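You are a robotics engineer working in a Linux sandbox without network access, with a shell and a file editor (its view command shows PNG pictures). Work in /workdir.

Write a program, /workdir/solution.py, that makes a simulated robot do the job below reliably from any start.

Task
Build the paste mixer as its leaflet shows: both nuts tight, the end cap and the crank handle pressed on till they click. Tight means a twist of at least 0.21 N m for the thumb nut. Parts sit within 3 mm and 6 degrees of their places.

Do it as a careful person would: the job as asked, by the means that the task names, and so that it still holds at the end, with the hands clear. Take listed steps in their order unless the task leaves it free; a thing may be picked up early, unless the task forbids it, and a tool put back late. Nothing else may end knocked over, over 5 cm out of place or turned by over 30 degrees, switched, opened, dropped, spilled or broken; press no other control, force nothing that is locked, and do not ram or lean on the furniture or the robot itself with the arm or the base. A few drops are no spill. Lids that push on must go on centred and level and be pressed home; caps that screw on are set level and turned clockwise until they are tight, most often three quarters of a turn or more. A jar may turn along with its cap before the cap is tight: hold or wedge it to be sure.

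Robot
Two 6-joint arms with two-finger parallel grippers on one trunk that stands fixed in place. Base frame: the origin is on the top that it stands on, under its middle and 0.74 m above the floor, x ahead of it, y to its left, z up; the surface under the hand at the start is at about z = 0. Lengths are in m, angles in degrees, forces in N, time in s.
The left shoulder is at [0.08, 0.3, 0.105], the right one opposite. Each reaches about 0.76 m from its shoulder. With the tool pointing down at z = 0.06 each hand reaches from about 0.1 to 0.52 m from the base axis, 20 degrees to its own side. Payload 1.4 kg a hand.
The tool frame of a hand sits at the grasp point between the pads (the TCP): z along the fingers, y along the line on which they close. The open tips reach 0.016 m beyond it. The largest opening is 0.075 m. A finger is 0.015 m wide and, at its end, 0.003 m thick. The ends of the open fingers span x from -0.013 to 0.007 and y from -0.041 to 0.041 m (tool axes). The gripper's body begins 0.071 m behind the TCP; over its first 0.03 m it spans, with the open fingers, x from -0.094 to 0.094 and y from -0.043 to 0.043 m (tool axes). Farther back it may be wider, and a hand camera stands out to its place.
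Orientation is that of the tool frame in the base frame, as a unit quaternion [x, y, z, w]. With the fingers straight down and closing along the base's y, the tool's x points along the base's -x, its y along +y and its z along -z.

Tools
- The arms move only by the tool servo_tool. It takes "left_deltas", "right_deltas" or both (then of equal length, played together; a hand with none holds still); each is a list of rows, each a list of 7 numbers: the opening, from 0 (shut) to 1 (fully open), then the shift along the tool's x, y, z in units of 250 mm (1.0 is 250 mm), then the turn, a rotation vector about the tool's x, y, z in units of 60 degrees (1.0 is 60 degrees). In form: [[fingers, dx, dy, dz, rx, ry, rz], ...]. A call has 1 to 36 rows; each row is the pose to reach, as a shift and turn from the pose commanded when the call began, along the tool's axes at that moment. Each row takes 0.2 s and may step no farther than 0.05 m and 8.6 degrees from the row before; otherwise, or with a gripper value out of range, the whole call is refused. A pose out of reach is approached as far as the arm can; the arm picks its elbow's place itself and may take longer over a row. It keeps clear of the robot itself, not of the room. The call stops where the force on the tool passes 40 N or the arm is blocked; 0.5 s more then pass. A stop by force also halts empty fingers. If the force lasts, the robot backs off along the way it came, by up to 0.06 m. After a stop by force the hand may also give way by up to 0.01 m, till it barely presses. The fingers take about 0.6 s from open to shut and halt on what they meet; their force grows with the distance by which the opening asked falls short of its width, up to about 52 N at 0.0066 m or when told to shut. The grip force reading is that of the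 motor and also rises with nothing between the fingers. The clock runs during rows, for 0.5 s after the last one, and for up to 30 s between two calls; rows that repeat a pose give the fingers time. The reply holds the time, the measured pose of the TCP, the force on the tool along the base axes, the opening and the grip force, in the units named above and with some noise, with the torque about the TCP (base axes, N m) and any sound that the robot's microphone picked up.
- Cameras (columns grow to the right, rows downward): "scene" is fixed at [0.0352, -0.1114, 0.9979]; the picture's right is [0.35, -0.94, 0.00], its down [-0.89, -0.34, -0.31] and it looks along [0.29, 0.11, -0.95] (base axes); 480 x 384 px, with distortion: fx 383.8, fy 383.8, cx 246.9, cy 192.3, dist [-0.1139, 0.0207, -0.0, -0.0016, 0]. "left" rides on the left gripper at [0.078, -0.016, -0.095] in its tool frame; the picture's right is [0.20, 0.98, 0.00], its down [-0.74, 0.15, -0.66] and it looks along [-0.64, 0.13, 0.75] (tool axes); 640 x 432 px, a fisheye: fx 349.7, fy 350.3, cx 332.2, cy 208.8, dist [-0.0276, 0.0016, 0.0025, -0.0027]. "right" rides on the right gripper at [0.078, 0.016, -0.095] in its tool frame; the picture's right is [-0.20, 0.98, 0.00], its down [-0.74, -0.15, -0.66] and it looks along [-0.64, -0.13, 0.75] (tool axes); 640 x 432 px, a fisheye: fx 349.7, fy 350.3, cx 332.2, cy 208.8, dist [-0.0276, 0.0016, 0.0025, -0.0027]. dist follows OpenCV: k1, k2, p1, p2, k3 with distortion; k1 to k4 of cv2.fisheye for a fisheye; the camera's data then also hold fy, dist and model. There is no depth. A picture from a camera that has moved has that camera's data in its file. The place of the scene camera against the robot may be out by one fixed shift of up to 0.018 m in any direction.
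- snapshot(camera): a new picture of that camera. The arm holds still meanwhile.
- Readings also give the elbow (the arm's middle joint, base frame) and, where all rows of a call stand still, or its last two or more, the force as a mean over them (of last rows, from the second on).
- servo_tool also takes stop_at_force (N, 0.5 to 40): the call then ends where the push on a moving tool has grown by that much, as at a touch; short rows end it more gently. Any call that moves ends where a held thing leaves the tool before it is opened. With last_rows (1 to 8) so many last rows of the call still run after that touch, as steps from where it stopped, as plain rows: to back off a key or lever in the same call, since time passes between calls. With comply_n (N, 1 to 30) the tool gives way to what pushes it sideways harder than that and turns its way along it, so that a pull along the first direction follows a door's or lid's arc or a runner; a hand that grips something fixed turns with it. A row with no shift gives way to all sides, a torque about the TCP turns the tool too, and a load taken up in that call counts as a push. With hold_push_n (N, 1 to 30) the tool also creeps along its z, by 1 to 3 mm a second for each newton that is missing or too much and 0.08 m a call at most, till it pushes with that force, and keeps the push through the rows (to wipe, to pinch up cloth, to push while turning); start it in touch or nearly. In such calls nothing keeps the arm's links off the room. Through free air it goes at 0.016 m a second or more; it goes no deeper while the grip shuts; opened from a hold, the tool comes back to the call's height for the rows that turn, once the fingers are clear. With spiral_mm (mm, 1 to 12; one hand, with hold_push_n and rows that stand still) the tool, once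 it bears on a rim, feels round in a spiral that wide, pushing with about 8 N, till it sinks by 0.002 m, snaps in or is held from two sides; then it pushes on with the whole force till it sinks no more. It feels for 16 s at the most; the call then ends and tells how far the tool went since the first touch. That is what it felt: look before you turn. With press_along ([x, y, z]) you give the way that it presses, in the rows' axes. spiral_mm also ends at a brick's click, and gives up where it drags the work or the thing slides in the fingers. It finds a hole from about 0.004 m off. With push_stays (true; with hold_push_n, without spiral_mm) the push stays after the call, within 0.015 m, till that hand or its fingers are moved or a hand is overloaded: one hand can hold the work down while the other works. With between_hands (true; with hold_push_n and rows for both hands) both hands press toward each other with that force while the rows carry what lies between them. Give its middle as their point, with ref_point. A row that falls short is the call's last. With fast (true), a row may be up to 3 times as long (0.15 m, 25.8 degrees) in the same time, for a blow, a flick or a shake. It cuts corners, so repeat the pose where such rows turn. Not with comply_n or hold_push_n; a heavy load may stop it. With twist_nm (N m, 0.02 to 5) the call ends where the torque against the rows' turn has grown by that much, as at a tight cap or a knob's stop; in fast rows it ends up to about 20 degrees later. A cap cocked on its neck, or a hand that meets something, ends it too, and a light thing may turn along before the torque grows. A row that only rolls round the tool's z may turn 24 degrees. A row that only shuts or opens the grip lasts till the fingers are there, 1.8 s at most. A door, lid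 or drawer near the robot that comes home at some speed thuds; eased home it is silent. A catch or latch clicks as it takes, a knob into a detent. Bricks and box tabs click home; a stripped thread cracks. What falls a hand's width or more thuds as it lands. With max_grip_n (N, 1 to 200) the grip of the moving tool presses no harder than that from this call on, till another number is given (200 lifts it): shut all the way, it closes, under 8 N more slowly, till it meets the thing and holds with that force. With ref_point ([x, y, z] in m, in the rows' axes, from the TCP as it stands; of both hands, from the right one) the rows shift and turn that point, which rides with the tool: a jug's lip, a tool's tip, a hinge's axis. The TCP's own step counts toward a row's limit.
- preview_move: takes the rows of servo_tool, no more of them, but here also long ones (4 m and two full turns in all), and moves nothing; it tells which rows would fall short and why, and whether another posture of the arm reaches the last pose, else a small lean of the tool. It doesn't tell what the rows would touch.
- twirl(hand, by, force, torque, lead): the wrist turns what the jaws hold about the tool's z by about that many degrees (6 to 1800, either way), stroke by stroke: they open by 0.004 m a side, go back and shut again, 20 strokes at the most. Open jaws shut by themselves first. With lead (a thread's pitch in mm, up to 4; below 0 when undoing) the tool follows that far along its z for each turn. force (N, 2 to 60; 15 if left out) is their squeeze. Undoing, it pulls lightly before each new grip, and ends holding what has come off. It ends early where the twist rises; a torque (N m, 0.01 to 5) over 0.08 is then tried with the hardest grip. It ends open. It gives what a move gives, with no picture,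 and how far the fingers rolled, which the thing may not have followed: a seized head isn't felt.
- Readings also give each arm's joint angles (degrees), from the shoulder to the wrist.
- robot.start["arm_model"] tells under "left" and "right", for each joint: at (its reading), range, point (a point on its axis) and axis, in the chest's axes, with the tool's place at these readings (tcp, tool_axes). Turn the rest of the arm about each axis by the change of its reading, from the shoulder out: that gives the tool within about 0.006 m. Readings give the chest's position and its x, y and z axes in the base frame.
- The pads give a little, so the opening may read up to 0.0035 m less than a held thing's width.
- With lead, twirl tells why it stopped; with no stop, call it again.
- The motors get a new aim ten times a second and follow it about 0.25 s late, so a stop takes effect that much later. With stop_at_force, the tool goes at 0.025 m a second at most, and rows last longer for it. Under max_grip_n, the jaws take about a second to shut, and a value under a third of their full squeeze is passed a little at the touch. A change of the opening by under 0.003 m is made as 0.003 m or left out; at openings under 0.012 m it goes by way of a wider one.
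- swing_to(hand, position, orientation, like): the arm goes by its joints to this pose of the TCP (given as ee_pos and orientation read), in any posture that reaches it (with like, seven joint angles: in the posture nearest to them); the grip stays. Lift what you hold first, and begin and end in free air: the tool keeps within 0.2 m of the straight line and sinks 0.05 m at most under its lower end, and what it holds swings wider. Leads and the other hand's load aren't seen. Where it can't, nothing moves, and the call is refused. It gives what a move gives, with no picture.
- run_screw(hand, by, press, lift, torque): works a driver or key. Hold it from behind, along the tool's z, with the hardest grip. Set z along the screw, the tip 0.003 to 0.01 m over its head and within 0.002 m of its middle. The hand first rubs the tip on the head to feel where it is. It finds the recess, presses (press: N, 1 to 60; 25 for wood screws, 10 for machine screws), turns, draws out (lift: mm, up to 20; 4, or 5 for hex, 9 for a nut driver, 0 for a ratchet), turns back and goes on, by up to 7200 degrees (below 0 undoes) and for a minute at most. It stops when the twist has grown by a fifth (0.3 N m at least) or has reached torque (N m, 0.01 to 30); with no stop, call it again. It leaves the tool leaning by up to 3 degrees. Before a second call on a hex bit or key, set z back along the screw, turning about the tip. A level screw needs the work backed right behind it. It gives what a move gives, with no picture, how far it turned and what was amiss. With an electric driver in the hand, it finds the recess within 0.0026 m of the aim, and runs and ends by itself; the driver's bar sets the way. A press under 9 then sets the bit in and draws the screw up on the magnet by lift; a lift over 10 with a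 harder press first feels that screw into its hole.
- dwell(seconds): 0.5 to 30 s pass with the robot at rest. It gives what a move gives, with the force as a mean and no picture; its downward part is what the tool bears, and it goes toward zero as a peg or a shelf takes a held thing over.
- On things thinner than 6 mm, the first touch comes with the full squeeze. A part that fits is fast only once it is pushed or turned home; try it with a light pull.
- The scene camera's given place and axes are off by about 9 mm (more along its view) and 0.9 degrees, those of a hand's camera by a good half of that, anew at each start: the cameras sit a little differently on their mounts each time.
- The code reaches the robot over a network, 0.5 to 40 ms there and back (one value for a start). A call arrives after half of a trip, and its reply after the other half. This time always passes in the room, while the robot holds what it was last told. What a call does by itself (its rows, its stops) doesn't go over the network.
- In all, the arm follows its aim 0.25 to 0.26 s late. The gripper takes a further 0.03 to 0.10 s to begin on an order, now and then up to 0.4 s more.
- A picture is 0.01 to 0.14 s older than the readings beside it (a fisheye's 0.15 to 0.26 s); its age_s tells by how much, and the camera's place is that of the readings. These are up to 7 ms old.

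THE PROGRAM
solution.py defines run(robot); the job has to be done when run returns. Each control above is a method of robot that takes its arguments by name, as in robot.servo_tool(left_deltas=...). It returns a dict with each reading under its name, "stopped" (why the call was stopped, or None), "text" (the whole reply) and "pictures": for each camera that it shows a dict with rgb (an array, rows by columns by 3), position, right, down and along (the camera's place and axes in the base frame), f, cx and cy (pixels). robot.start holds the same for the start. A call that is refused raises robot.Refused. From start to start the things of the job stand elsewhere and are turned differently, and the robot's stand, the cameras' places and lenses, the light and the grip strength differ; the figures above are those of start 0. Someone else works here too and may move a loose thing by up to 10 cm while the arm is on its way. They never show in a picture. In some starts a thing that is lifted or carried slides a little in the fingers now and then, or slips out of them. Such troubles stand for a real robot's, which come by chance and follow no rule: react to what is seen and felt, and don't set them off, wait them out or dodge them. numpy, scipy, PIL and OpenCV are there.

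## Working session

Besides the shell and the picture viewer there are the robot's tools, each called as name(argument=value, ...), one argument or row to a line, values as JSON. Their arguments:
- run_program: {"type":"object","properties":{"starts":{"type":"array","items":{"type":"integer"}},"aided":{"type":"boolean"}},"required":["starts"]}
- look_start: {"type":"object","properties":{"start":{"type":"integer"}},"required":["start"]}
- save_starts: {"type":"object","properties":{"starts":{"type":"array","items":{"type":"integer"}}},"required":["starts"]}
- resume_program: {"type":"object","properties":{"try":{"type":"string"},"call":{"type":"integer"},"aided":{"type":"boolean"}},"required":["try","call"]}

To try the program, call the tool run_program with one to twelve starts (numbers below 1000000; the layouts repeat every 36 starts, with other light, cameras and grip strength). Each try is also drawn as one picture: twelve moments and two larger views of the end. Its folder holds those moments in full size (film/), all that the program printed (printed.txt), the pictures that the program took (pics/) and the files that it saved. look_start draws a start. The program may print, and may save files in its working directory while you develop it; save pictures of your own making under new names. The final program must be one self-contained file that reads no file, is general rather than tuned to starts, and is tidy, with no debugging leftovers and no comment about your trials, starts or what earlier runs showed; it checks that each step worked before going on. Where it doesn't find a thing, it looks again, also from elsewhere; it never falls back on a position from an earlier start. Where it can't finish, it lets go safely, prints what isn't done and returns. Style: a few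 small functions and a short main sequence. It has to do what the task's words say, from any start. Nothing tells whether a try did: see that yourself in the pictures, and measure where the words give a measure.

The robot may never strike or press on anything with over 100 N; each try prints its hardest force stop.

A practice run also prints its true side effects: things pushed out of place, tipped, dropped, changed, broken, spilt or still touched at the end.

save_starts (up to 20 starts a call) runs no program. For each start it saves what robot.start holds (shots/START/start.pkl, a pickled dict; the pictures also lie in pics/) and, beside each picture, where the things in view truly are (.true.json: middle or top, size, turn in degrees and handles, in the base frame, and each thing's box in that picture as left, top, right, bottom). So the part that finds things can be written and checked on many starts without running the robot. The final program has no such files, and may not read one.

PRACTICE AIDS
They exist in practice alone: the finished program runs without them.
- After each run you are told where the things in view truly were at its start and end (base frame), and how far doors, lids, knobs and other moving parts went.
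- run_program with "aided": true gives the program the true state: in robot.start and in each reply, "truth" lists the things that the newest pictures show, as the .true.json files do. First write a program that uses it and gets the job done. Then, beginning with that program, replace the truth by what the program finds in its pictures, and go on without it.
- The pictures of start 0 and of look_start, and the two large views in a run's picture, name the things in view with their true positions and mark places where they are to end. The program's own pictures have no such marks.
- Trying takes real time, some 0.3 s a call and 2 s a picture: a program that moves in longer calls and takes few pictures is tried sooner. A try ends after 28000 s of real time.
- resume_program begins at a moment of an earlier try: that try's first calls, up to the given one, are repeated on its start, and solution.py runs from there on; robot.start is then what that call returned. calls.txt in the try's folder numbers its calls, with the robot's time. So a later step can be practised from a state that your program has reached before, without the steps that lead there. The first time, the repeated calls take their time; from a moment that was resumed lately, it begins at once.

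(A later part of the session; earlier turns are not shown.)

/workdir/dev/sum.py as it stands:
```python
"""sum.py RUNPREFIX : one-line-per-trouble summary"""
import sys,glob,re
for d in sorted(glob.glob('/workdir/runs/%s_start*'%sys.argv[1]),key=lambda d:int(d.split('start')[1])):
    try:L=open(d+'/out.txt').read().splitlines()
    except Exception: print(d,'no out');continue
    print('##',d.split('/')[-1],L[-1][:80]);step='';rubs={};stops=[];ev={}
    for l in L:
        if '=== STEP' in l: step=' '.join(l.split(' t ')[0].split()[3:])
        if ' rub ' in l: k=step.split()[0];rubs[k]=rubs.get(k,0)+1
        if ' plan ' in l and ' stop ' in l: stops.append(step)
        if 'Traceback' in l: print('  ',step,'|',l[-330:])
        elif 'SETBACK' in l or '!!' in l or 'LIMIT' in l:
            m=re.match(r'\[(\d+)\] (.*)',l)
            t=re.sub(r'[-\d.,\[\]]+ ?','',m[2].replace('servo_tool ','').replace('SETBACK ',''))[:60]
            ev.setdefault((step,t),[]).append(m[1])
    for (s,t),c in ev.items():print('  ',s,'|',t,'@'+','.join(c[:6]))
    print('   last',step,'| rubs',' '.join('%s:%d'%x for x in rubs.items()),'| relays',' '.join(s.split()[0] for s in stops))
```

run_program(
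  starts=[129,130,131,144,145,147,153,158,160,180,222,237],
  aided=true,
)

```text
start 129: the program ran to its end; ended at 1486 s after 1328 calls; force stops 0; side effects: none; picture: runs/045_start129/film.png
truly, at the start (base frame, m): mixer base middle [0.324, 0.064, 0.066], turned -88.0 degrees; mixer bowl middle [0.28, 0.364, 0.024], turned -23.0 degrees; gear deck middle [0.402, 0.349, 0.025], turned -92.0 degrees; gear cover middle [0.484, 0.346, 0.015], turned -92.0 degrees; long sleeve middle [0.243, 0.255, 0.028], turned 30.0 degrees; short sleeve middle [0.146, -0.141, 0.015], turned -60.0 degrees; beater middle [0.446, 0.116, 0.013], turned 96.0 degrees; small gear middle [0.353, -0.162, 0.01], turned -173.0 degrees; long sleeve middle [0.256, -0.136, 0.028], turned 38.0 degrees; short sleeve middle [0.175, 0.001, 0.015], turned 26.0 degrees; beater middle [0.186, -0.318, 0.013], turned -30.0 degrees; small gear middle [0.588, -0.117, 0.01], turned 100.0 degrees; bush middle [0.309, -0.243, 0.004], turned -40.0 degrees; drive gear middle [0.368, -0.25, 0.035], turned -14.0 degrees; crank arm middle [0.475, 0.179, 0.015], turned -101.0 degrees; thumb nut middle [0.141, -0.079, 0.007], turned 107.0 degrees
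truly, at the end (base frame, m): mixer base middle [0.324, 0.064, 0.066], turned -88.0 degrees; mixer bowl middle [0.324, 0.064, 0.04], turned -141.0 degrees; gear deck middle [0.324, 0.064, 0.085], turned -88.0 degrees; gear cover middle [0.324, 0.065, 0.11], turned -88.0 degrees; short sleeve middle [0.328, -0.04, 0.093], turned -58.0 degrees; long sleeve middle [0.328, -0.04, 0.044], turned 40.0 degrees; drive gear middle [0.327, 0.003, 0.12], turned 97.0 degrees; crank arm middle [0.329, -0.019, 0.148], turned -83.0 degrees; thumb nut middle [0.328, -0.04, 0.12], turned 102.0 degrees; thumb nut middle [0.32, 0.168, 0.12], turned -29.0 degrees; crank handle middle [0.332, -0.042, 0.157], turned 170.0 degrees; end cap middle [0.327, 0.002, 0.153], turned -137.0 degrees; column middle [0.265, -0.485, 0.024], turned -90.0 degrees; dome middle [0.365, -0.505, 0.029], turned -90.0 degrees; boiler middle [0.27, -0.59, 0.033], turned -90.0 degrees; plate rest middle [0.442, 0.348, 0.006], turned -92.0 degrees
Setback: the beater was not where it had been seen
The paste mixer is built.

start 130: the program ran to its end; ended at 1212 s after 1105 calls; force stops 0; side effects: none; picture: runs/045_start130/film.png
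truly, at the start (base frame, m): mixer base middle [0.318, -0.073, 0.066], turned -77.0 degrees; mixer bowl middle [0.155, 0.142, 0.024], turned -6.0 degrees; gear deck middle [0.4, 0.211, 0.025], turned -95.0 degrees; gear cover middle [0.482, 0.204, 0.015], turned -95.0 degrees; long sleeve middle [0.507, -0.078, 0.028], turned -7.0 degrees; short sleeve middle [0.194, -0.131, 0.015], turned -165.0 degrees; beater middle [0.504, -0.193, 0.013], turned -179.0 degrees; small gear middle [0.45, 0.032, 0.01], turned 177.0 degrees; long sleeve middle [0.175, 0.016, 0.028], turned -88.0 degrees; short sleeve middle [0.096, -0.149, 0.015], turned -5.0 degrees; beater middle [0.499, -0.411, 0.013], turned 19.0 degrees; small gear middle [0.573, -0.307, 0.01], turned 16.0 degrees; bush middle [0.153, -0.052, 0.004], turned 114.0 degrees; drive gear middle [0.226, -0.332, 0.035], turned -101.0 degrees; crank arm middle [0.384, -0.286, 0.015], turned -22.0 degrees; thumb nut middle [0.311, -0.302, 0.007], turned -2.0 degrees
truly, at the end (base frame, m): mixer base middle [0.318, -0.073, 0.066], turned -77.0 degrees; mixer bowl middle [0.318, -0.073, 0.04], turned -20.0 degrees; gear deck middle [0.317, -0.073, 0.085], turned -77.0 degrees; gear cover middle [0.318, -0.073, 0.11], turned -77.0 degrees; long sleeve middle [0.341, -0.175, 0.044], turned -5.0 degrees; beater middle [0.313, -0.055, 0.064], turned 102.0 degrees; small gear middle [0.321, -0.09, 0.095], turned 118.0 degrees; short sleeve middle [0.341, -0.174, 0.093], turned -127.0 degrees; beater middle [0.321, -0.09, 0.064], turned 118.0 degrees; drive gear middle [0.332, -0.133, 0.121], turned 16.0 degrees; crank arm middle [0.338, -0.155, 0.148], turned -74.0 degrees; thumb nut middle [0.295, 0.029, 0.12],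 turned 63.0 degrees; thumb nut middle [0.341, -0.174, 0.12], turned 60.0 degrees; crank handle middle [0.345, -0.178, 0.156], turned -108.0 degrees; end cap middle [0.333, -0.135, 0.153], turned 57.0 degrees; beater block middle [0.465, -0.305, 0.03], turned -90.0 degrees
The paste mixer is built.

start 131: the program ran to its end; ended at 1253 s after 1117 calls; force stops 0; side effects: none; picture: runs/045_start131/film.png
truly, at the start (base frame, m): mixer base middle [0.324, 0.003, 0.066], turned -91.0 degrees; mixer bowl middle [0.181, 0.199, 0.024], turned -179.0 degrees; gear deck middle [0.323, 0.342, 0.013], turned -85.0 degrees; gear cover middle [0.486, 0.323, 0.015], turned -90.0 degrees; long sleeve middle [0.49, 0.121, 0.028], turned -123.0 degrees; short sleeve middle [0.194, -0.042, 0.015], turned 110.0 degrees; beater middle [0.494, -0.018, 0.013], turned 21.0 degrees; small gear middle [0.467, -0.328, 0.01], turned 111.0 degrees; long sleeve middle [0.221, 0.084, 0.028], turned 121.0 degrees; short sleeve middle [0.445, 0.165, 0.015], turned -75.0 degrees; beater middle [0.395, -0.193, 0.013], turned -21.0 degrees; small gear middle [0.49, -0.103, 0.01], turned 58.0 degrees; bush middle [0.228, -0.115, 0.004], turned -150.0 degrees; drive gear middle [0.385, -0.41, 0.035], turned -37.0 degrees; crank arm middle [0.037, -0.114, 0.015], turned -57.0 degrees; thumb nut middle [0.163, 0.017, 0.007], turned -81.0 degrees
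truly, at the end (base frame, m): mixer base middle [0.324, 0.003, 0.066], turned -91.0 degrees; mixer bowl middle [0.324, 0.004, 0.04], turned 136.0 degrees; gear deck middle [0.325, 0.003, 0.085], turned -91.0 degrees; gear cover middle [0.325, 0.003, 0.11], turned -91.0 degrees; long sleeve middle [0.323, -0.101, 0.044], turned -170.0 degrees; short sleeve middle [0.322, -0.101, 0.093], turned 139.0 degrees; drive gear middle [0.324, -0.059, 0.12], turned 5.0 degrees; crank arm middle [0.325, -0.08, 0.148], turned -85.0 degrees; thumb nut middle [0.326, 0.107, 0.12], turned -58.0 degrees; thumb nut middle [0.322, -0.101, 0.12], turned 46.0 degrees; crank handle middle [0.327, -0.104, 0.157], turned 165.0 degrees; end cap middle [0.324, -0.059, 0.153], turned -150.0 degrees; column middle [0.265, -0.535, 0.024], turned -90.0 degrees; dome middle [0.365, -0.555, 0.029], turned -90.0 degrees; plate rest middle [0.444, 0.324, 0.006], turned -90.0 degrees; boiler middle [0.27, -0.64, 0.033], turned -90.0 degrees
Setback: the deck was not where it had been seen
The paste mixer is built.

start 144: the program ran to its end; ended at 1254 s after 1133 calls; force stops 0; side effects: none; picture: runs/045_start144/film.png
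truly, at the start (base frame, m): mixer base middle [0.335, 0.132, 0.066], turned -88.0 degrees; mixer bowl middle [0.278, 0.436, 0.024], turned 8.0 degrees; gear deck middle [0.406, 0.403, 0.025], turned -86.0 degrees; gear cover middle [0.487, 0.408, 0.015], turned -86.0 degrees; long sleeve middle [0.297, -0.124, 0.028], turned 178.0 degrees; short sleeve middle [0.183, 0.185, 0.015], turned 25.0 degrees; beater middle [0.38, -0.106, 0.013], turned -2.0 degrees; small gear middle [0.498, 0.086, 0.01], turned -151.0 degrees; long sleeve middle [0.438, 0.03, 0.028], turned 55.0 degrees; short sleeve middle [0.218, 0.043, 0.015], turned 65.0 degrees; beater middle [0.529, -0.167, 0.013], turned 48.0 degrees; bush middle [0.295, -0.245, 0.004], turned -142.0 degrees; drive gear middle [0.201, -0.025, 0.035], turned -39.0 degrees; crank arm middle [0.16, -0.247, 0.015], turned -177.0 degrees; thumb nut middle [0.505, 0.193, 0.007], turned -31.0 degrees; thumb nut middle [0.167, 0.233, 0.007], turned -86.0 degrees
truly, at the end (base frame, m): mixer base middle [0.335, 0.132, 0.066], turned -87.0 degrees; mixer bowl middle [0.334, 0.132, 0.04], turned -143.0 degrees; gear deck middle [0.335, 0.133, 0.085], turned -88.0 degrees; gear cover middle [0.335, 0.132, 0.11], turned -88.0 degrees; long sleeve middle [0.34, 0.028, 0.044], turned -179.0 degrees; beater middle [0.335, 0.151, 0.064], turned 93.0 degrees; small gear middle [0.336, 0.114, 0.095], turned -103.0 degrees; long sleeve middle [0.331, 0.236, 0.044], turned 103.0 degrees; short sleeve middle [0.34, 0.028, 0.093], turned 52.0 degrees; small gear middle [0.334, 0.151, 0.095], turned -87.0 degrees; drive gear middle [0.338, 0.07, 0.121], turned 5.0 degrees; crank arm middle [0.341, 0.047, 0.148], turned -85.0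 degrees; thumb nut middle [0.339, 0.028, 0.12], turned -65.0 degrees; thumb nut middle [0.33, 0.236, 0.12], turned -137.0 degrees; crank handle middle [0.343, 0.023, 0.156], turned -177.0 degrees; end cap middle [0.339, 0.068, 0.153], turned 89.0 degrees
Setback: the bowl was not where it had been seen
The paste mixer is built.

start 145: the program ran to its end; ended at 1227 s after 1083 calls; force stops 0; side effects: none; picture: runs/045_start145/film.png
truly, at the start (base frame, m): mixer base middle [0.408, -0.035, 0.066], turned -94.0 degrees; mixer bowl middle [0.15, 0.13, 0.024], turned 169.0 degrees; gear deck middle [0.349, 0.304, 0.013], turned 92.0 degrees; gear cover middle [0.49, 0.273, 0.015], turned -87.0 degrees; long sleeve middle [0.33, 0.16, 0.028], turned -4.0 degrees; short sleeve middle [0.35, -0.227, 0.015], turned -129.0 degrees; beater middle [0.344, -0.362, 0.013], turned -13.0 degrees; small gear middle [0.114, -0.105, 0.01], turned -144.0 degrees; long sleeve middle [0.146, -0.018, 0.028], turned 58.0 degrees; short sleeve middle [0.132, 0.031, 0.015], turned 174.0 degrees; beater middle [0.233, -0.097, 0.013], turned 53.0 degrees; small gear middle [0.195, -0.335, 0.01], turned -32.0 degrees; bush middle [0.238, -0.135, 0.004], turned -49.0 degrees; drive gear middle [0.609, -0.253, 0.035], turned -23.0 degrees; crank arm middle [0.29, -0.492, 0.015], turned 36.0 degrees; thumb nut middle [0.239, -0.234, 0.007], turned 72.0 degrees
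truly, at the end (base frame, m): mixer base middle [0.408, -0.035, 0.066], turned -94.0 degrees; mixer bowl middle [0.408, -0.035, 0.04], turned 119.0 degrees; gear deck middle [0.408, -0.034, 0.085], turned -95.0 degrees; gear cover middle [0.409, -0.035, 0.11], turned -94.0 degrees; short sleeve middle [0.4, -0.139, 0.093], turned -59.0 degrees; beater middle [0.407, -0.052, 0.064], turned 71.0 degrees; small gear middle [0.407, -0.052, 0.095], turned -112.0 degrees; long sleeve middle [0.401, -0.138, 0.044], turned 24.0 degrees; beater middle [0.41, -0.016, 0.064], turned 56.0 degrees; small gear middle [0.41, -0.016, 0.095], turned -124.0 degrees; drive gear middle [0.404, -0.097, 0.121], turned 1.0 degrees; crank arm middle [0.405, -0.12, 0.148], turned -89.0 degrees; thumb nut middle [0.4, -0.138, 0.12], turned 107.0 degrees; thumb nut middle [0.416, 0.069, 0.12], turned -88.0 degrees; crank handle middle [0.405, -0.144, 0.156], turned -154.0 degrees; end cap middle [0.404, -0.099, 0.153], turned -38.0 degrees
Setback: the bowl was not where it had been seen
Setback: the bush was not where it had been seen
Setback: the small gear cannot reach its place in this grip
The paste mixer is built.

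start 147: the program ran to its end; ended at 1243 s after 1092 calls; force stops 0; side effects: none; picture: runs/045_start147/film.png
truly, at the start (base frame, m): mixer base middle [0.355, -0.02, 0.066], turned -90.0 degrees; mixer bowl middle [0.215, 0.219, 0.024], turned 142.0 degrees; gear deck middle [0.376, 0.323, 0.025], turned 90.0 degrees; gear cover middle [0.477, 0.25, 0.015], turned -90.0 degrees; long sleeve middle [0.546, 0.292, 0.028], turned 55.0 degrees; short sleeve middle [0.37, -0.215, 0.015], turned 132.0 degrees; beater middle [0.499, 0.077, 0.013], turned -163.0 degrees; small gear middle [0.482, 0.009, 0.01], turned -174.0 degrees; long sleeve middle [0.341, 0.153, 0.028], turned -86.0 degrees; beater middle [0.156, -0.063, 0.013], turned -120.0 degrees; small gear middle [0.446, -0.382, 0.01], turned -111.0 degrees; bush middle [0.414, -0.316, 0.004], turned 102.0 degrees; drive gear middle [0.194, -0.251, 0.035], turned -89.0 degrees; crank arm middle [0.49, -0.135, 0.015], turned 15.0 degrees; thumb nut middle [0.197, 0.061, 0.007], turned -19.0 degrees; thumb nut middle [0.301, -0.269, 0.007], turned -51.0 degrees
truly, at the end (base frame, m): mixer base middle [0.355, -0.02, 0.066], turned -90.0 degrees; mixer bowl middle [0.355, -0.021, 0.04], turned 95.0 degrees; gear deck middle [0.355, -0.02, 0.085], turned -90.0 degrees; gear cover middle [0.355, -0.019, 0.11], turned -90.0 degrees; long sleeve middle [0.355, -0.125, 0.044], turned -6.0 degrees; short sleeve middle [0.354, -0.124, 0.093], turned -168.0 degrees; beater middle [0.355, -0.002, 0.064], turned 120.0 degrees; small gear middle [0.354, -0.038, 0.095], turned -167.0 degrees; long sleeve middle [0.355, 0.084, 0.044], turned -86.0 degrees; short sleeve middle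 [0.355, 0.084, 0.093], turned 89.0 degrees; beater middle [0.355, -0.038, 0.064], turned 104.0 degrees; small gear middle [0.355, -0.002, 0.095], turned 30.0 degrees; bush middle [0.355, -0.081, 0.082], turned 103.0 degrees; drive gear middle [0.355, -0.081, 0.12], turned -86.0 degrees; crank arm middle [0.356, -0.103, 0.148], turned -86.0 degrees; thumb nut middle [0.355, 0.084, 0.12], turned -27.0 degrees
Setback: the nut was not where it had been seen
The paste mixer is built.

start 153: the program ran to its end; ended at 1234 s after 1116 calls; force stops 0; side effects: none; picture: runs/045_start153/film.png
truly, at the start (base frame, m): mixer base middle [0.353, 0.135, 0.066], turned -89.0 degrees; mixer bowl middle [0.246, 0.358, 0.024], turned 14.0 degrees; gear deck middle [0.395, 0.437, 0.025], turned -85.0 degrees; gear cover middle [0.477, 0.444, 0.015], turned -85.0 degrees; long sleeve middle [0.162, 0.05, 0.028], turned 100.0 degrees; short sleeve middle [0.507, 0.029, 0.015], turned 170.0 degrees; long sleeve middle [0.101, 0.073, 0.028], turned -173.0 degrees; short sleeve middle [0.49, 0.217, 0.015], turned -72.0 degrees; beater middle [0.492, -0.255, 0.013], turned 117.0 degrees; small gear middle [0.229, 0.234, 0.01], turned -179.0 degrees; bush middle [0.324, -0.164, 0.004], turned -96.0 degrees; drive gear middle [0.336, -0.078, 0.035], turned 47.0 degrees; crank arm middle [0.26, -0.133, 0.015], turned -74.0 degrees; thumb nut middle [0.119, 0.177, 0.007], turned -101.0 degrees; crank handle middle [0.552, -0.144, 0.011], turned -157.0 degrees; end cap middle [0.419, -0.195, 0.007], turned 43.0 degrees
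truly, at the end (base frame, m): mixer base middle [0.353, 0.135, 0.066], turned -89.0 degrees; mixer bowl middle [0.354, 0.136, 0.04], turned -124.0 degrees; gear deck middle [0.354, 0.135, 0.085], turned -89.0 degrees; gear cover middle [0.353, 0.135, 0.11], turned -89.0 degrees; short sleeve middle [0.355, 0.031, 0.093], turned 157.0 degrees; small gear middle [0.353, 0.153, 0.095], turned 91.0 degrees; long sleeve middle [0.355, 0.031, 0.044], turned 144.0 degrees; short sleeve middle [0.351, 0.239, 0.093], turned -101.0 degrees; drive gear middle [0.355, 0.074, 0.12], turned 92.0 degrees; crank arm middle [0.355, 0.052, 0.148], turned -88.0 degrees; thumb nut middle [0.351, 0.239, 0.12], turned 133.0 degrees; thumb nut middle [0.355, 0.031, 0.12], turned 137.0 degrees; crank handle middle [0.356, 0.028, 0.157], turned 164.0 degrees; end cap middle [0.354, 0.073, 0.153], turned 77.0 degrees; column middle [0.265, -0.435, 0.024], turned -90.0 degrees; boiler middle [0.27, -0.54, 0.033], turned -90.0 degrees
Setback: the drive gear was not where it had been seen
The paste mixer is built.

start 158: the program ran to its end; ended at 1222 s after 1096 calls; force stops 0; side effects: none; picture: runs/045_start158/film.png
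truly, at the start (base frame, m): mixer base middle [0.298, 0.102, 0.066], turned -84.0 degrees; mixer bowl middle [0.236, 0.437, 0.024], turned 71.0 degrees; gear deck middle [0.397, 0.435, 0.025], turned -91.0 degrees; gear cover middle [0.479, 0.434, 0.015], turned -91.0 degrees; long sleeve middle [0.188, 0.171, 0.028], turned -163.0 degrees; short sleeve middle [0.233, 0.287, 0.015], turned 38.0 degrees; beater middle [0.429, -0.212, 0.013], turned -115.0 degrees; small gear middle [0.202, -0.089, 0.01], turned 31.0 degrees; long sleeve middle [0.18, 0.019, 0.028], turned -131.0 degrees; short sleeve middle [0.43, 0.178, 0.015], turned 36.0 degrees; beater middle [0.441, -0.031, 0.013], turned 104.0 degrees; small gear middle [0.363, -0.335, 0.01], turned 49.0 degrees; bush middle [0.221, -0.219, 0.004], turned -101.0 degrees; drive gear middle [0.089, -0.143, 0.035], turned -36.0 degrees; crank arm middle [0.462, 0.244, 0.015], turned -81.0 degrees; thumb nut middle [0.098, 0.051, 0.007], turned 67.0 degrees
truly, at the end (base frame, m): mixer base middle [0.297, 0.102, 0.066], turned -84.0 degrees; mixer bowl middle [0.298, 0.101, 0.04], turned -57.0 degrees; gear deck middle [0.298, 0.102, 0.085], turned -84.0 degrees; gear cover middle [0.297, 0.102, 0.11], turned -84.0 degrees; long sleeve middle [0.287, 0.205, 0.044], turned 37.0 degrees; short sleeve middle [0.287, 0.205, 0.093], turned -32.0 degrees; drive gear middle [0.304, 0.04, 0.121], turned 8.0 degrees; crank arm middle [0.307, 0.018, 0.148], turned -82.0 degrees; thumb nut middle [0.287, 0.206, 0.12], turned 81.0 degrees; thumb nut middle [0.308, -0.001, 0.12], turned -54.0 degrees; crank handle middle [0.31, -0.005, 0.157], turned 173.0 degrees; end cap middle [0.304, 0.039, 0.153], turned 136.0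 degrees; column middle [0.265, -0.435, 0.024], turned -90.0 degrees; boiler middle [0.27, -0.54, 0.033], turned -90.0 degrees; dome middle [0.365, -0.455, 0.029], turned -90.0 degrees; plate rest middle [0.437, 0.435, 0.006], turned -91.0 degrees
The paste mixer is built.

start 160: the program ran to its end; ended at 1334 s after 1200 calls; force stops 0; side effects: none; picture: runs/045_start160/film.png
truly, at the start (base frame, m): mixer base middle [0.355, 0.03, 0.066], turned -90.0 degrees; mixer bowl middle [0.285, 0.323, 0.024], turned -90.0 degrees; gear deck middle [0.414, 0.329, 0.025], turned -93.0 degrees; gear cover middle [0.495, 0.324, 0.015], turned -93.0 degrees; long sleeve middle [0.247, -0.116, 0.028], turned -106.0 degrees; short sleeve middle [0.102, -0.13, 0.015], turned -139.0 degrees; beater middle [0.478, -0.007, 0.013], turned 35.0 degrees; small gear middle [0.314, -0.208, 0.01], turned 20.0 degrees; long sleeve middle [0.255, -0.044, 0.028], turned 47.0 degrees; short sleeve middle [0.223, 0.152, 0.015], turned -127.0 degrees; beater middle [0.425, -0.314, 0.013], turned 107.0 degrees; small gear middle [0.319, -0.304, 0.01], turned 26.0 degrees; bush middle [0.379, -0.214, 0.004], turned -141.0 degrees; drive gear middle [0.409, -0.391, 0.035], turned 56.0 degrees; crank arm middle [0.201, -0.276, 0.015], turned 175.0 degrees; thumb nut middle [0.484, 0.125, 0.007], turned -15.0 degrees
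truly, at the end (base frame, m): mixer base middle [0.355, 0.03, 0.066], turned -90.0 degrees; mixer bowl middle [0.354, 0.029, 0.04], turned 161.0 degrees; gear deck middle [0.355, 0.03, 0.085], turned -90.0 degrees; gear cover middle [0.355, 0.03, 0.11], turned -90.0 degrees; long sleeve middle [0.355, -0.074, 0.044], turned -106.0 degrees; short sleeve middle [0.355, -0.074, 0.093], turned -65.0 degrees; bush middle [0.355, -0.031, 0.082], turned -103.0 degrees; drive gear middle [0.355, -0.032, 0.121], turned 90.0 degrees; crank arm middle [0.355, -0.054, 0.148], turned -90.0 degrees; thumb nut middle [0.355, 0.134, 0.12], turned -23.0 degrees; thumb nut middle [0.355, -0.074, 0.12], turned 117.0 degrees; crank handle middle [0.356, -0.078, 0.156], turned -165.0 degrees; end cap middle [0.356, -0.033, 0.153], turned 48.0 degrees; column middle [0.265, -0.535, 0.024], turned -90.0 degrees; dome middle [0.365, -0.555, 0.029], turned -90.0 degrees; plate rest middle [0.453, 0.327, 0.006], turned -93.0 degrees
Setback: the beater does not go down
The paste mixer is built.

start 180: the program ran to its end; ended at 1311 s after 1193 calls; force stops 0; side effects: none; picture: runs/045_start180/film.png
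truly, at the start (base frame, m): mixer base middle [0.335, 0.132, 0.066], turned -88.0 degrees; mixer bowl middle [0.278, 0.436, 0.024], turned 8.0 degrees; gear deck middle [0.406, 0.403, 0.025], turned -86.0 degrees; gear cover middle [0.487, 0.408, 0.015], turned -86.0 degrees; long sleeve middle [0.297, -0.124, 0.028], turned 178.0 degrees; short sleeve middle [0.183, 0.185, 0.015], turned 25.0 degrees; beater middle [0.38, -0.106, 0.013], turned -2.0 degrees; small gear middle [0.498, 0.086, 0.01], turned -151.0 degrees; long sleeve middle [0.438, 0.03, 0.028], turned 55.0 degrees; short sleeve middle [0.218, 0.043, 0.015], turned 65.0 degrees; beater middle [0.529, -0.167, 0.013], turned 48.0 degrees; small gear middle [0.166, -0.127, 0.01], turned -129.0 degrees; bush middle [0.295, -0.245, 0.004], turned -142.0 degrees; drive gear middle [0.201, -0.025, 0.035], turned -39.0 degrees; crank arm middle [0.16, -0.247, 0.015], turned -177.0 degrees; thumb nut middle [0.505, 0.193, 0.007], turned -31.0 degrees
truly, at the end (base frame, m): mixer base middle [0.335, 0.132, 0.066], turned -88.0 degrees; mixer bowl middle [0.335, 0.132, 0.04], turned -95.0 degrees; gear deck middle [0.335, 0.132, 0.085], turned -88.0 degrees; gear cover middle [0.335, 0.132, 0.11], turned -87.0 degrees; drive gear middle [0.338, 0.07, 0.12], turned 2.0 degrees; crank arm middle [0.339, 0.048, 0.148], turned -88.0 degrees; thumb nut middle [0.339, 0.028, 0.12], turned -64.0 degrees; thumb nut middle [0.331, 0.236, 0.12], turned -120.0 degrees; crank handle middle [0.339, 0.025, 0.157], turned -164.0 degrees; end cap middle [0.338, 0.07, 0.153], turned -167.0 degrees; column middle [0.265, -0.435, 0.024], turned -90.0 degrees; boiler middle [0.27, -0.54, 0.033], turned -90.0 degrees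; dome middle [0.365, -0.455, 0.029], turned -90.0 degrees; petal basket middle [0.375, -0.55, 0.025], turned -90.0 degrees; plate rest middle [0.445, 0.405, 0.006], turned -87.0 degrees; swan neck middle [0.465, -0.48, 0.058], turned -90.0 degrees
The paste mixer is built.

start 222: the program ran to its end; ended at 1270 s after 1123 calls; force stops 0; side effects: none; picture: runs/045_start222/film.png
truly, at the start (base frame, m): mixer base middle [0.355, 0.13, 0.066], turned -90.0 degrees; mixer bowl middle [0.276, 0.35, 0.024], turned -89.0 degrees; gear deck middle [0.395, 0.398, 0.025], turned -98.0 degrees; gear cover middle [0.476, 0.386, 0.015], turned -98.0 degrees; long sleeve middle [0.461, 0.114, 0.028], turned 16.0 degrees; short sleeve middle [0.194, 0.049, 0.015], turned -13.0 degrees; beater middle [0.473, -0.256, 0.013], turned 156.0 degrees; small gear middle [0.189, -0.179, 0.01], turned 163.0 degrees; long sleeve middle [0.515, 0.176, 0.028], turned -55.0 degrees; short sleeve middle [0.223, 0.115, 0.015], turned -122.0 degrees; beater middle [0.433, -0.036, 0.013], turned -38.0 degrees; small gear middle [0.261, -0.039, 0.01], turned 42.0 degrees; bush middle [0.121, 0.044, 0.004], turned 99.0 degrees; drive gear middle [0.469, 0.057, 0.035], turned 174.0 degrees; crank arm middle [0.366, -0.058, 0.015], turned -71.0 degrees; thumb nut middle [0.162, 0.28, 0.007], turned 138.0 degrees
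truly, at the end (base frame, m): mixer base middle [0.355, 0.13, 0.066], turned -90.0 degrees; mixer bowl middle [0.355, 0.13, 0.04], turned -118.0 degrees; gear deck middle [0.355, 0.13, 0.085], turned -90.0 degrees; gear cover middle [0.354, 0.13, 0.11], turned -90.0 degrees; drive gear middle [0.355, 0.068, 0.121], turned 180.0 degrees; crank arm middle [0.354, 0.046, 0.148], turned -90.0 degrees; thumb nut middle [0.355, 0.234, 0.12], turned 59.0 degrees; thumb nut middle [0.355, 0.026, 0.12], turned -95.0 degrees; crank handle middle [0.354, 0.022, 0.156], turned 148.0 degrees; end cap middle [0.354, 0.067, 0.153], turned -106.0 degrees; column middle [0.265, -0.435, 0.024], turned -90.0 degrees; boiler middle [0.27, -0.54, 0.033], turned -90.0 degrees; dome middle [0.365, -0.455, 0.029], turned -90.0 degrees; plate rest middle [0.434, 0.392, 0.006], turned -98.0 degrees; petal basket middle [0.375, -0.55, 0.025], turned -90.0 degrees; swan neck middle [0.465, -0.48, 0.058], turned -90.0 degrees
Setback: out of reach
The paste mixer is built.

start 237: the program ran to its end; ended at 1271 s after 1140 calls; force stops 0; side effects: none; picture: runs/045_start237/film.png
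truly, at the start (base frame, m): mixer base middle [0.324, 0.064, 0.066], turned -88.0 degrees; mixer bowl middle [0.28, 0.364, 0.024], turned -23.0 degrees; gear deck middle [0.402, 0.349, 0.025], turned -92.0 degrees; gear cover middle [0.484, 0.346, 0.015], turned -92.0 degrees; long sleeve middle [0.243, 0.255, 0.028], turned 30.0 degrees; short sleeve middle [0.146, -0.141, 0.015], turned -60.0 degrees; beater middle [0.446, 0.116, 0.013], turned 96.0 degrees; small gear middle [0.353, -0.162, 0.01], turned -173.0 degrees; long sleeve middle [0.256, -0.136, 0.028], turned 38.0 degrees; short sleeve middle [0.175, 0.001, 0.015], turned 26.0 degrees; beater middle [0.186, -0.318, 0.013], turned -30.0 degrees; small gear middle [0.588, -0.117, 0.01], turned 100.0 degrees; bush middle [0.309, -0.243, 0.004], turned -40.0 degrees; drive gear middle [0.368, -0.25, 0.035], turned -14.0 degrees; crank arm middle [0.475, 0.179, 0.015], turned -101.0 degrees; thumb nut middle [0.141, -0.079, 0.007], turned 107.0 degrees
truly, at the end (base frame, m): mixer base middle [0.324, 0.064, 0.066], turned -88.0 degrees; mixer bowl middle [0.323, 0.063, 0.04], turned -142.0 degrees; gear deck middle [0.325, 0.064, 0.085], turned -88.0 degrees; gear cover middle [0.324, 0.064, 0.11], turned -88.0 degrees; short sleeve middle [0.328, -0.04, 0.093], turned -58.0 degrees; long sleeve middle [0.328, -0.04, 0.044], turned 40.0 degrees; drive gear middle [0.327, 0.003, 0.121], turned 5.0 degrees; crank arm middle [0.328, -0.02, 0.148], turned -85.0 degrees; thumb nut middle [0.328, -0.04, 0.12], turned 117.0 degrees; thumb nut middle [0.32, 0.168, 0.12], turned -13.0 degrees; crank handle middle [0.33, -0.044, 0.156], turned 168.0 degrees; end cap middle [0.327, 0.001, 0.153], turned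 -138.0 degrees; column middle [0.265, -0.485, 0.024], turned -90.0 degrees; dome middle [0.365, -0.505, 0.029], turned -90.0 degrees; boiler middle [0.27, -0.59, 0.033], turned -90.0 degrees; plate rest middle [0.442, 0.348, 0.006], turned -92.0 degrees
Setback: the nut was not where it had been seen
Setback: the crank sits badly in the fingers
The paste mixer is built.
```

```bash
cd /workdir; R=$(ls runs | tail -1 | cut -c1-3); python3 dev/sum.py $R | grep -v "heard''" | grep -v "was not where" | cut -c1-130; for d in runs/${R}_*; do grep -h "TILTS" $d/out.txt | sed -E 's/.*TILTS ([a-z]+) .*drive gear \[[^]]*\] ([0-9]+).*crank \[[^]]*\] ([0-9]+).*/\1 \2,\3/' | tr '\n' ' '; echo; done
```

```text
## 045_start129 [1328] END t 1486 real 2590 cpu 82
   last 19 bowl | rubs 5:1 6:1 9:19 15:44 | relays 5 6 6
## 045_start130 [1105] END t 1212 real 2033 cpu 68
   last 19 bowl | rubs 6:10 | relays 6 15
## 045_start131 [1117] END t 1253 real 2073 cpu 76
   last 19 bowl | rubs 1:5 5:1 | relays 15
## 045_start144 [1133] END t 1254 real 2034 cpu 72
   last 19 bowl | rubs 1:24 5:1 17:6 | relays 6 15
## 045_start145 [1083] END t 1228 real 1947 cpu 69
   9 small gear | the small gear cannot reach its place in this grip @538
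   last 19 bowl | rubs  | relays 
## 045_start147 [1092] END t 1242 real 2033 cpu 74
   last 19 bowl | rubs 1:1 12:1 | relays 6 15
## 045_start153 [1116] END t 1234 real 2008 cpu 69
   last 19 bowl | rubs 1:2 5:4 15:4 | relays 6
## 045_start158 [1096] END t 1222 real 2059 cpu 68
   last 19 bowl | rubs 13:2 17:9 | relays 5
## 045_start160 [1200] END t 1334 real 2178 cpu 79
   6 beater | the beater does not go down @526
   last 19 bowl | rubs 1:2 6:47 9:3 | relays 5 15
## 045_start180 [1193] END t 1311 real 2308 cpu 73
   last 19 bowl | rubs 0:12 1:8 5:3 17:30 | relays 6 15
## 045_start222 [1123] END t 1270 real 2168 cpu 74
   16 cap | !! None ('left hand out of reachapproached as far as the arm @932
   16 cap | out of reach @932
   last 19 bowl | rubs 0:2 5:3 17:10 | relays 6 17
## 045_start237 [1140] END t 1271 real 2082 cpu 80
   15 crank | the crank sits badly in the fingers @947
   last 19 bowl | rubs 1:7 3:3 9:10 | relays 5
before 1,4 pulled 0,3 end 1,4 
before 3,7 pulled 1,1 end 3,5 
before 1,4 pulled 1,3 end 1,4 
before 2,5 pulled 1,2 end 3,5 
before 4,7 pulled 3,2 end 3,5 
before 0,4 pulled 0,4 end 0,3 
before 2,4 pulled 1,3 end 1,4 
before 2,4 pulled 1,3 end 2,4 
before 2,5 pulled 1,2 end 2,5 
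before 1,4 pulled 1,3 end 1,4 
before 3,6 pulled 3,4 end 2,5 
before 2,6 pulled 2,4 end 2,5 
```

```bash
cd /workdir && ls && wc -l src/*.py && cat dev/build.py && grep -n "DEV" src/*.py
```

```text
bak
dev
pics
runs
shots
solution.py
src
start0
view
   18 src/00_head.py
   58 src/10_math.py
   63 src/20_kin.py
  110 src/30_shapes.py
   75 src/35_kit.py
  190 src/40_belief.py
  194 src/50_vision.py
  206 src/55_find.py
  213 src/60_motion.py
  197 src/65_plan.py
  189 src/70_look.py
  422 src/80_skills.py
  105 src/90_main.py
 2040 total
"""build.py [stop=N] [from=runs/X:step] [extra=file]"""
import sys,glob,base64,re
o=dict(a.split('=') for a in sys.argv[1:])
s='\n\n'.join(open(f).read() for f in sorted(glob.glob('/workdir/src/*.py')))
if 'extra' in o:s+='\n'+open(o['extra']).read()
res=None
if o.get('from','').endswith(':20'):
    import pickle
    call,_,_,blob=pickle.load(open(o['from'][:-3]+'/shots.pkl','rb'))[-1];res=(20,base64.b64encode(blob).decode(),call);print('call',call)
elif 'from' in o:
    run,k=o['from'].split(':');call=int(re.search(r'\[(\d+)\] === STEP %s '%k,open(run+'/out.txt').read())[1])
    res=(int(k),base64.b64encode(open(run+'/cp%02d.bin'%int(k),'rb').read()).decode(),call);print('resume',run,'call',call)
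open('/workdir/solution.py','w').write(s+open('/workdir/dev/hooks.py').read()+'STOP=%s\nLIMIT=%s\nRESUME=%r\n'%(o.get('stop',99),o.get('limit',2700),res))
src/30_shapes.py:36:        self.args = (paint, z, *loops), dict(scale=scale, shift=shift)  #DEV
src/50_vision.py:191:            note("  jolt", bodies[0].name, "%.2f -> %.2f" % (best[0], share))  #DEV
src/55_find.py:165:    note("locate", body.name, round(best, 2), None if found is None else (found[:3, 3] / MM, lies(found)))  #DEV
src/55_find.py:193:    note("  square", ["%.2f" % s for s in scores], "CHANGED" * bool(scores.argmax()))  #DEV
src/60_motion.py:138:            note("drift", show(inv(self.aim) @ forward(self.reading)))  #DEV
src/60_motion.py:141:            note("after", show(inv(self.aim) @ forward(self.reading)))  #DEV
src/65_plan.py:134:    note("plan", part.name, arm.side, "cost %.1f" % cost, "" if stop is None else "stop", len(plans), "tilt", None if held is None else round(np.arccos(-held[2, 2]) / DEG), "aside %.0f" % (aside / MM))  #DEV
src/65_plan.py:145:    note(task, world.arms[side].side, "cost %.1f" % costs.min(), "tilt", round(np.arccos(-hands[index, 2, 2]) / DEG))  #DEV
src/65_plan.py:173:    note("stroke", arm.side, "cost %.1f" % cost, "tilt", round(np.arccos(-held[0, 2, 2]) / DEG), "degrees", 20 * len(held) - 20)  #DEV
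src/70_look.py:31:        note("fingers", np.round(shares, 2))  #DEV
src/70_look.py:51:            note(body.name, np.round(shares, 2))  #DEV
src/80_skills.py:44:        note("  seen %.2f" % share)  #DEV
src/80_skills.py:74:    note("gripped", part.name, "width %.1f" % (arm.width / MM), "off", show(inv(held) @ inv(part.local))[:3], err(part))  #DEV
src/80_skills.py:90:    before = part.local  #DEV
src/80_skills.py:96:    note("  held %.2f" % share, show(pose(-PAD) @ part.local @ inv(before) @ pose(PAD)), "w %.1f mixer %.2f" % (arm.width / MM, mixer), err(part))  #DEV
src/80_skills.py:110:        note("  parent %.2f" % match(arm.view, seat.parent, 9)[0], show(seat.parent.local), err(seat.parent))  #DEV
src/80_skills.py:130:        note("  lined up", seat.offset(part) / MM)  #DEV
src/80_skills.py:144:            note("  sunk", seat.offset(part) / MM, "twist %.0f" % (twist / DEG), arm.reply[arm.side + "_force"], err(part))  #DEV
src/80_skills.py:154:        note("   rub", show(inv(seat.pose) @ part.pose))  #DEV
src/80_skills.py:256:    note("FITTED", part.name, "%.2f" % share, show(inv(seat.pose) @ part.pose), err(part))  #DEV
src/80_skills.py:287:        note("   push %.1f %.1f" % (aim / MM, short / MM))  #DEV
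src/80_skills.py:299:        note("   RIM", seat.offset(bowl) / MM, err(bowl))  #DEV
src/80_skills.py:343:    note("  drags", drags, seat.offset(nut) / MM, err(nut))  #DEV
src/80_skills.py:355:            note("  tighten %.2f" % twists[-1], (inverse(arm.aim) - arm.reading)[3:] / DEG, [t["yaw"] for t in D.truth if t["name"] == "thumb nut"])  #DEV
src/80_skills.py:382:        note("  press", force, shift / MM, arm.reply[arm.side + "_force"], [(t["centre"][2], t["yaw"], t["tilt"]) for t in D.truth if t["name"] in ("crank arm", "crank handle", "end cap")])  #DEV
src/80_skills.py:416:    tilts("before")  #DEV
src/80_skills.py:418:    tilts("pulled")  #DEV
src/90_main.py:54:            note("SETBACK", trouble)  #DEV
src/90_main.py:77:    first = resume(world)  #DEV
src/90_main.py:81:        if k < first: continue  #DEV
src/90_main.py:82:        checkpoint(world, k, name)  #DEV
```

```bash
cd /workdir && cat src/00_head.py src/90_main.py
```

```text
"""Builds the paste mixer as its leaflet shows.

The hand cameras match outlines of the parts to their pictures. One Kalman filter keeps the poses of all parts
and the errors of both arms. Each part is found, gripped, lined up by sight, eased home by feel and checked.
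"""
import cv2
import numpy as np
from numpy.linalg import inv, norm
from scipy.ndimage import gaussian_filter1d
from scipy.spatial.transform import Rotation

MM, DEG = 1e-3, np.pi / 180
UP = np.array([0.0, 0.0, 1.0])
RANDOM = np.random.default_rng(0)


class Setback(Exception):
    """A step did not work out and has to be tried afresh."""
# ---------------------------------------------------------------- the job

def steps(world):
    """The leaflet: each part, how it goes on, and where."""
    base, deck, drive, crank = (world.all(name)[0] for name in ("base", "deck", "drive gear", "crank"))
    for x in (-POST, POST):
        yield "long sleeve", fit, Seat(base, x, 16, 115)
    ring = Seat(base, 0, 16, 10)
    yield "bowl", fit_bowl, ring
    yield "deck", fit, Seat(base, 0, 72, 59, ways=1)
    yield "bush", fit, Seat(deck, PIN, 6, 20)
    for x, phase in ((-BEARING, 0), (BEARING, 15)):
        yield "beater", fit, Seat(deck, x, -50, 56, ways=12, phase=phase)
    yield "drive gear", fit, Seat(deck, PIN, 14, 12, ways=4)
    for beater in sorted(world.all("beater"), key=lambda body: norm(body.centre - drive.centre)):
        yield "small gear", fit, Seat(beater, 0, 64, 18.5, ways=4)
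    for x in (-POST, POST):
        yield "short sleeve", fit, Seat(base, x, 78, 53)
    yield "cover", fit, Seat(base, 0, 108, 47, ways=1)
    for x in (-POST, POST):
        yield "nut", screw_on, Seat(base, x, 113, 18)
    drive.recast(max(drive.pose @ spin(np.arange(4) * np.pi / 2), key=lambda T: T[:3, 0] @ base.pose[:3, 0]))
    yield "crank", fit_crank, Seat(drive, 0, 49, 20, ways=1)
    yield "cap", press_on, Seat(drive, 0, 59, 10)
    pin = Seat(crank, THROW, 10, 20)
    yield "handle", press_on, pin
    yield "handle", level_crank, pin
    yield "bowl", centre_bowl, ring


def free_hands(world):
    """Puts down what a hand still holds, or looks for it if it has fallen."""
    for arm in world.arms:
        part = arm.load
        if part and arm.empty:
            arm.load = None
            part.attach(world)
            find(part)
        elif part:
            put_aside(arm, part)
            find(part)
        elif not arm.opening:
            arm.glide(opening=44 * MM)


def persist(action, *arguments, tries=10):
    """Does something, afresh after each setback. Tells whether it got done."""
    for _ in range(tries):
        try:
            action(*arguments)
            return True
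        except Setback as trouble:
            print("Setback:", trouble)
            note("SETBACK", trouble)  #DEV
    return False


def install(world, name, skill, seat):
    """One step of the leaflet, with the nearest loose part of its kind."""
    free_hands(world)
    if not seat.part:
        loose = [body for body in world.all(name) if not body.fitted]
        seat.part = min(loose, key=lambda body: (not body.known, norm(body.centre - seat.pose[:3, 3])))
    if not seat.part.known:
        find(seat.part)
    skill(seat.part, seat)


def withdraw(world):
    free_hands(world)
    for arm in world.arms:
        arm.park()


def assemble(world):
    """Returns what is left undone, if anything."""
    first = resume(world)  #DEV
    if first < 0 and not any(persist(survey, world, stray, tries=1) for stray in (0, 8, 8)):
        return "everything"
    for k, (name, skill, seat) in enumerate(steps(world)):
        if k < first: continue  #DEV
        checkpoint(world, k, name)  #DEV
        if not persist(install, world, name, skill, seat):
            return "the %s and all that follows it" % name
    return None


def new_world(robot):
    """The robot and the parts, all still to be found. The side wall counts as near till it has been seen."""
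    world = World()
    for side in ("left", "right"):
        add_obstacle(world, FOOT, Arm(world, robot, side).root)
    add_obstacle(world, TRUNK)
    world.wall = add_obstacle(world, WALL, pose([0.3, 0.5, 0]) @ spin(np.pi / 2))
    for name, solids in SHAPES.items():
        for _ in range(1 + (name in PAIRS)):
            Body(world, name, solids)
    return world


def run(robot):
    world = new_world(robot)
    undone = assemble(world)
    persist(withdraw, world)
    print("Not done: %s." % undone if undone else "The paste mixer is built.")
```

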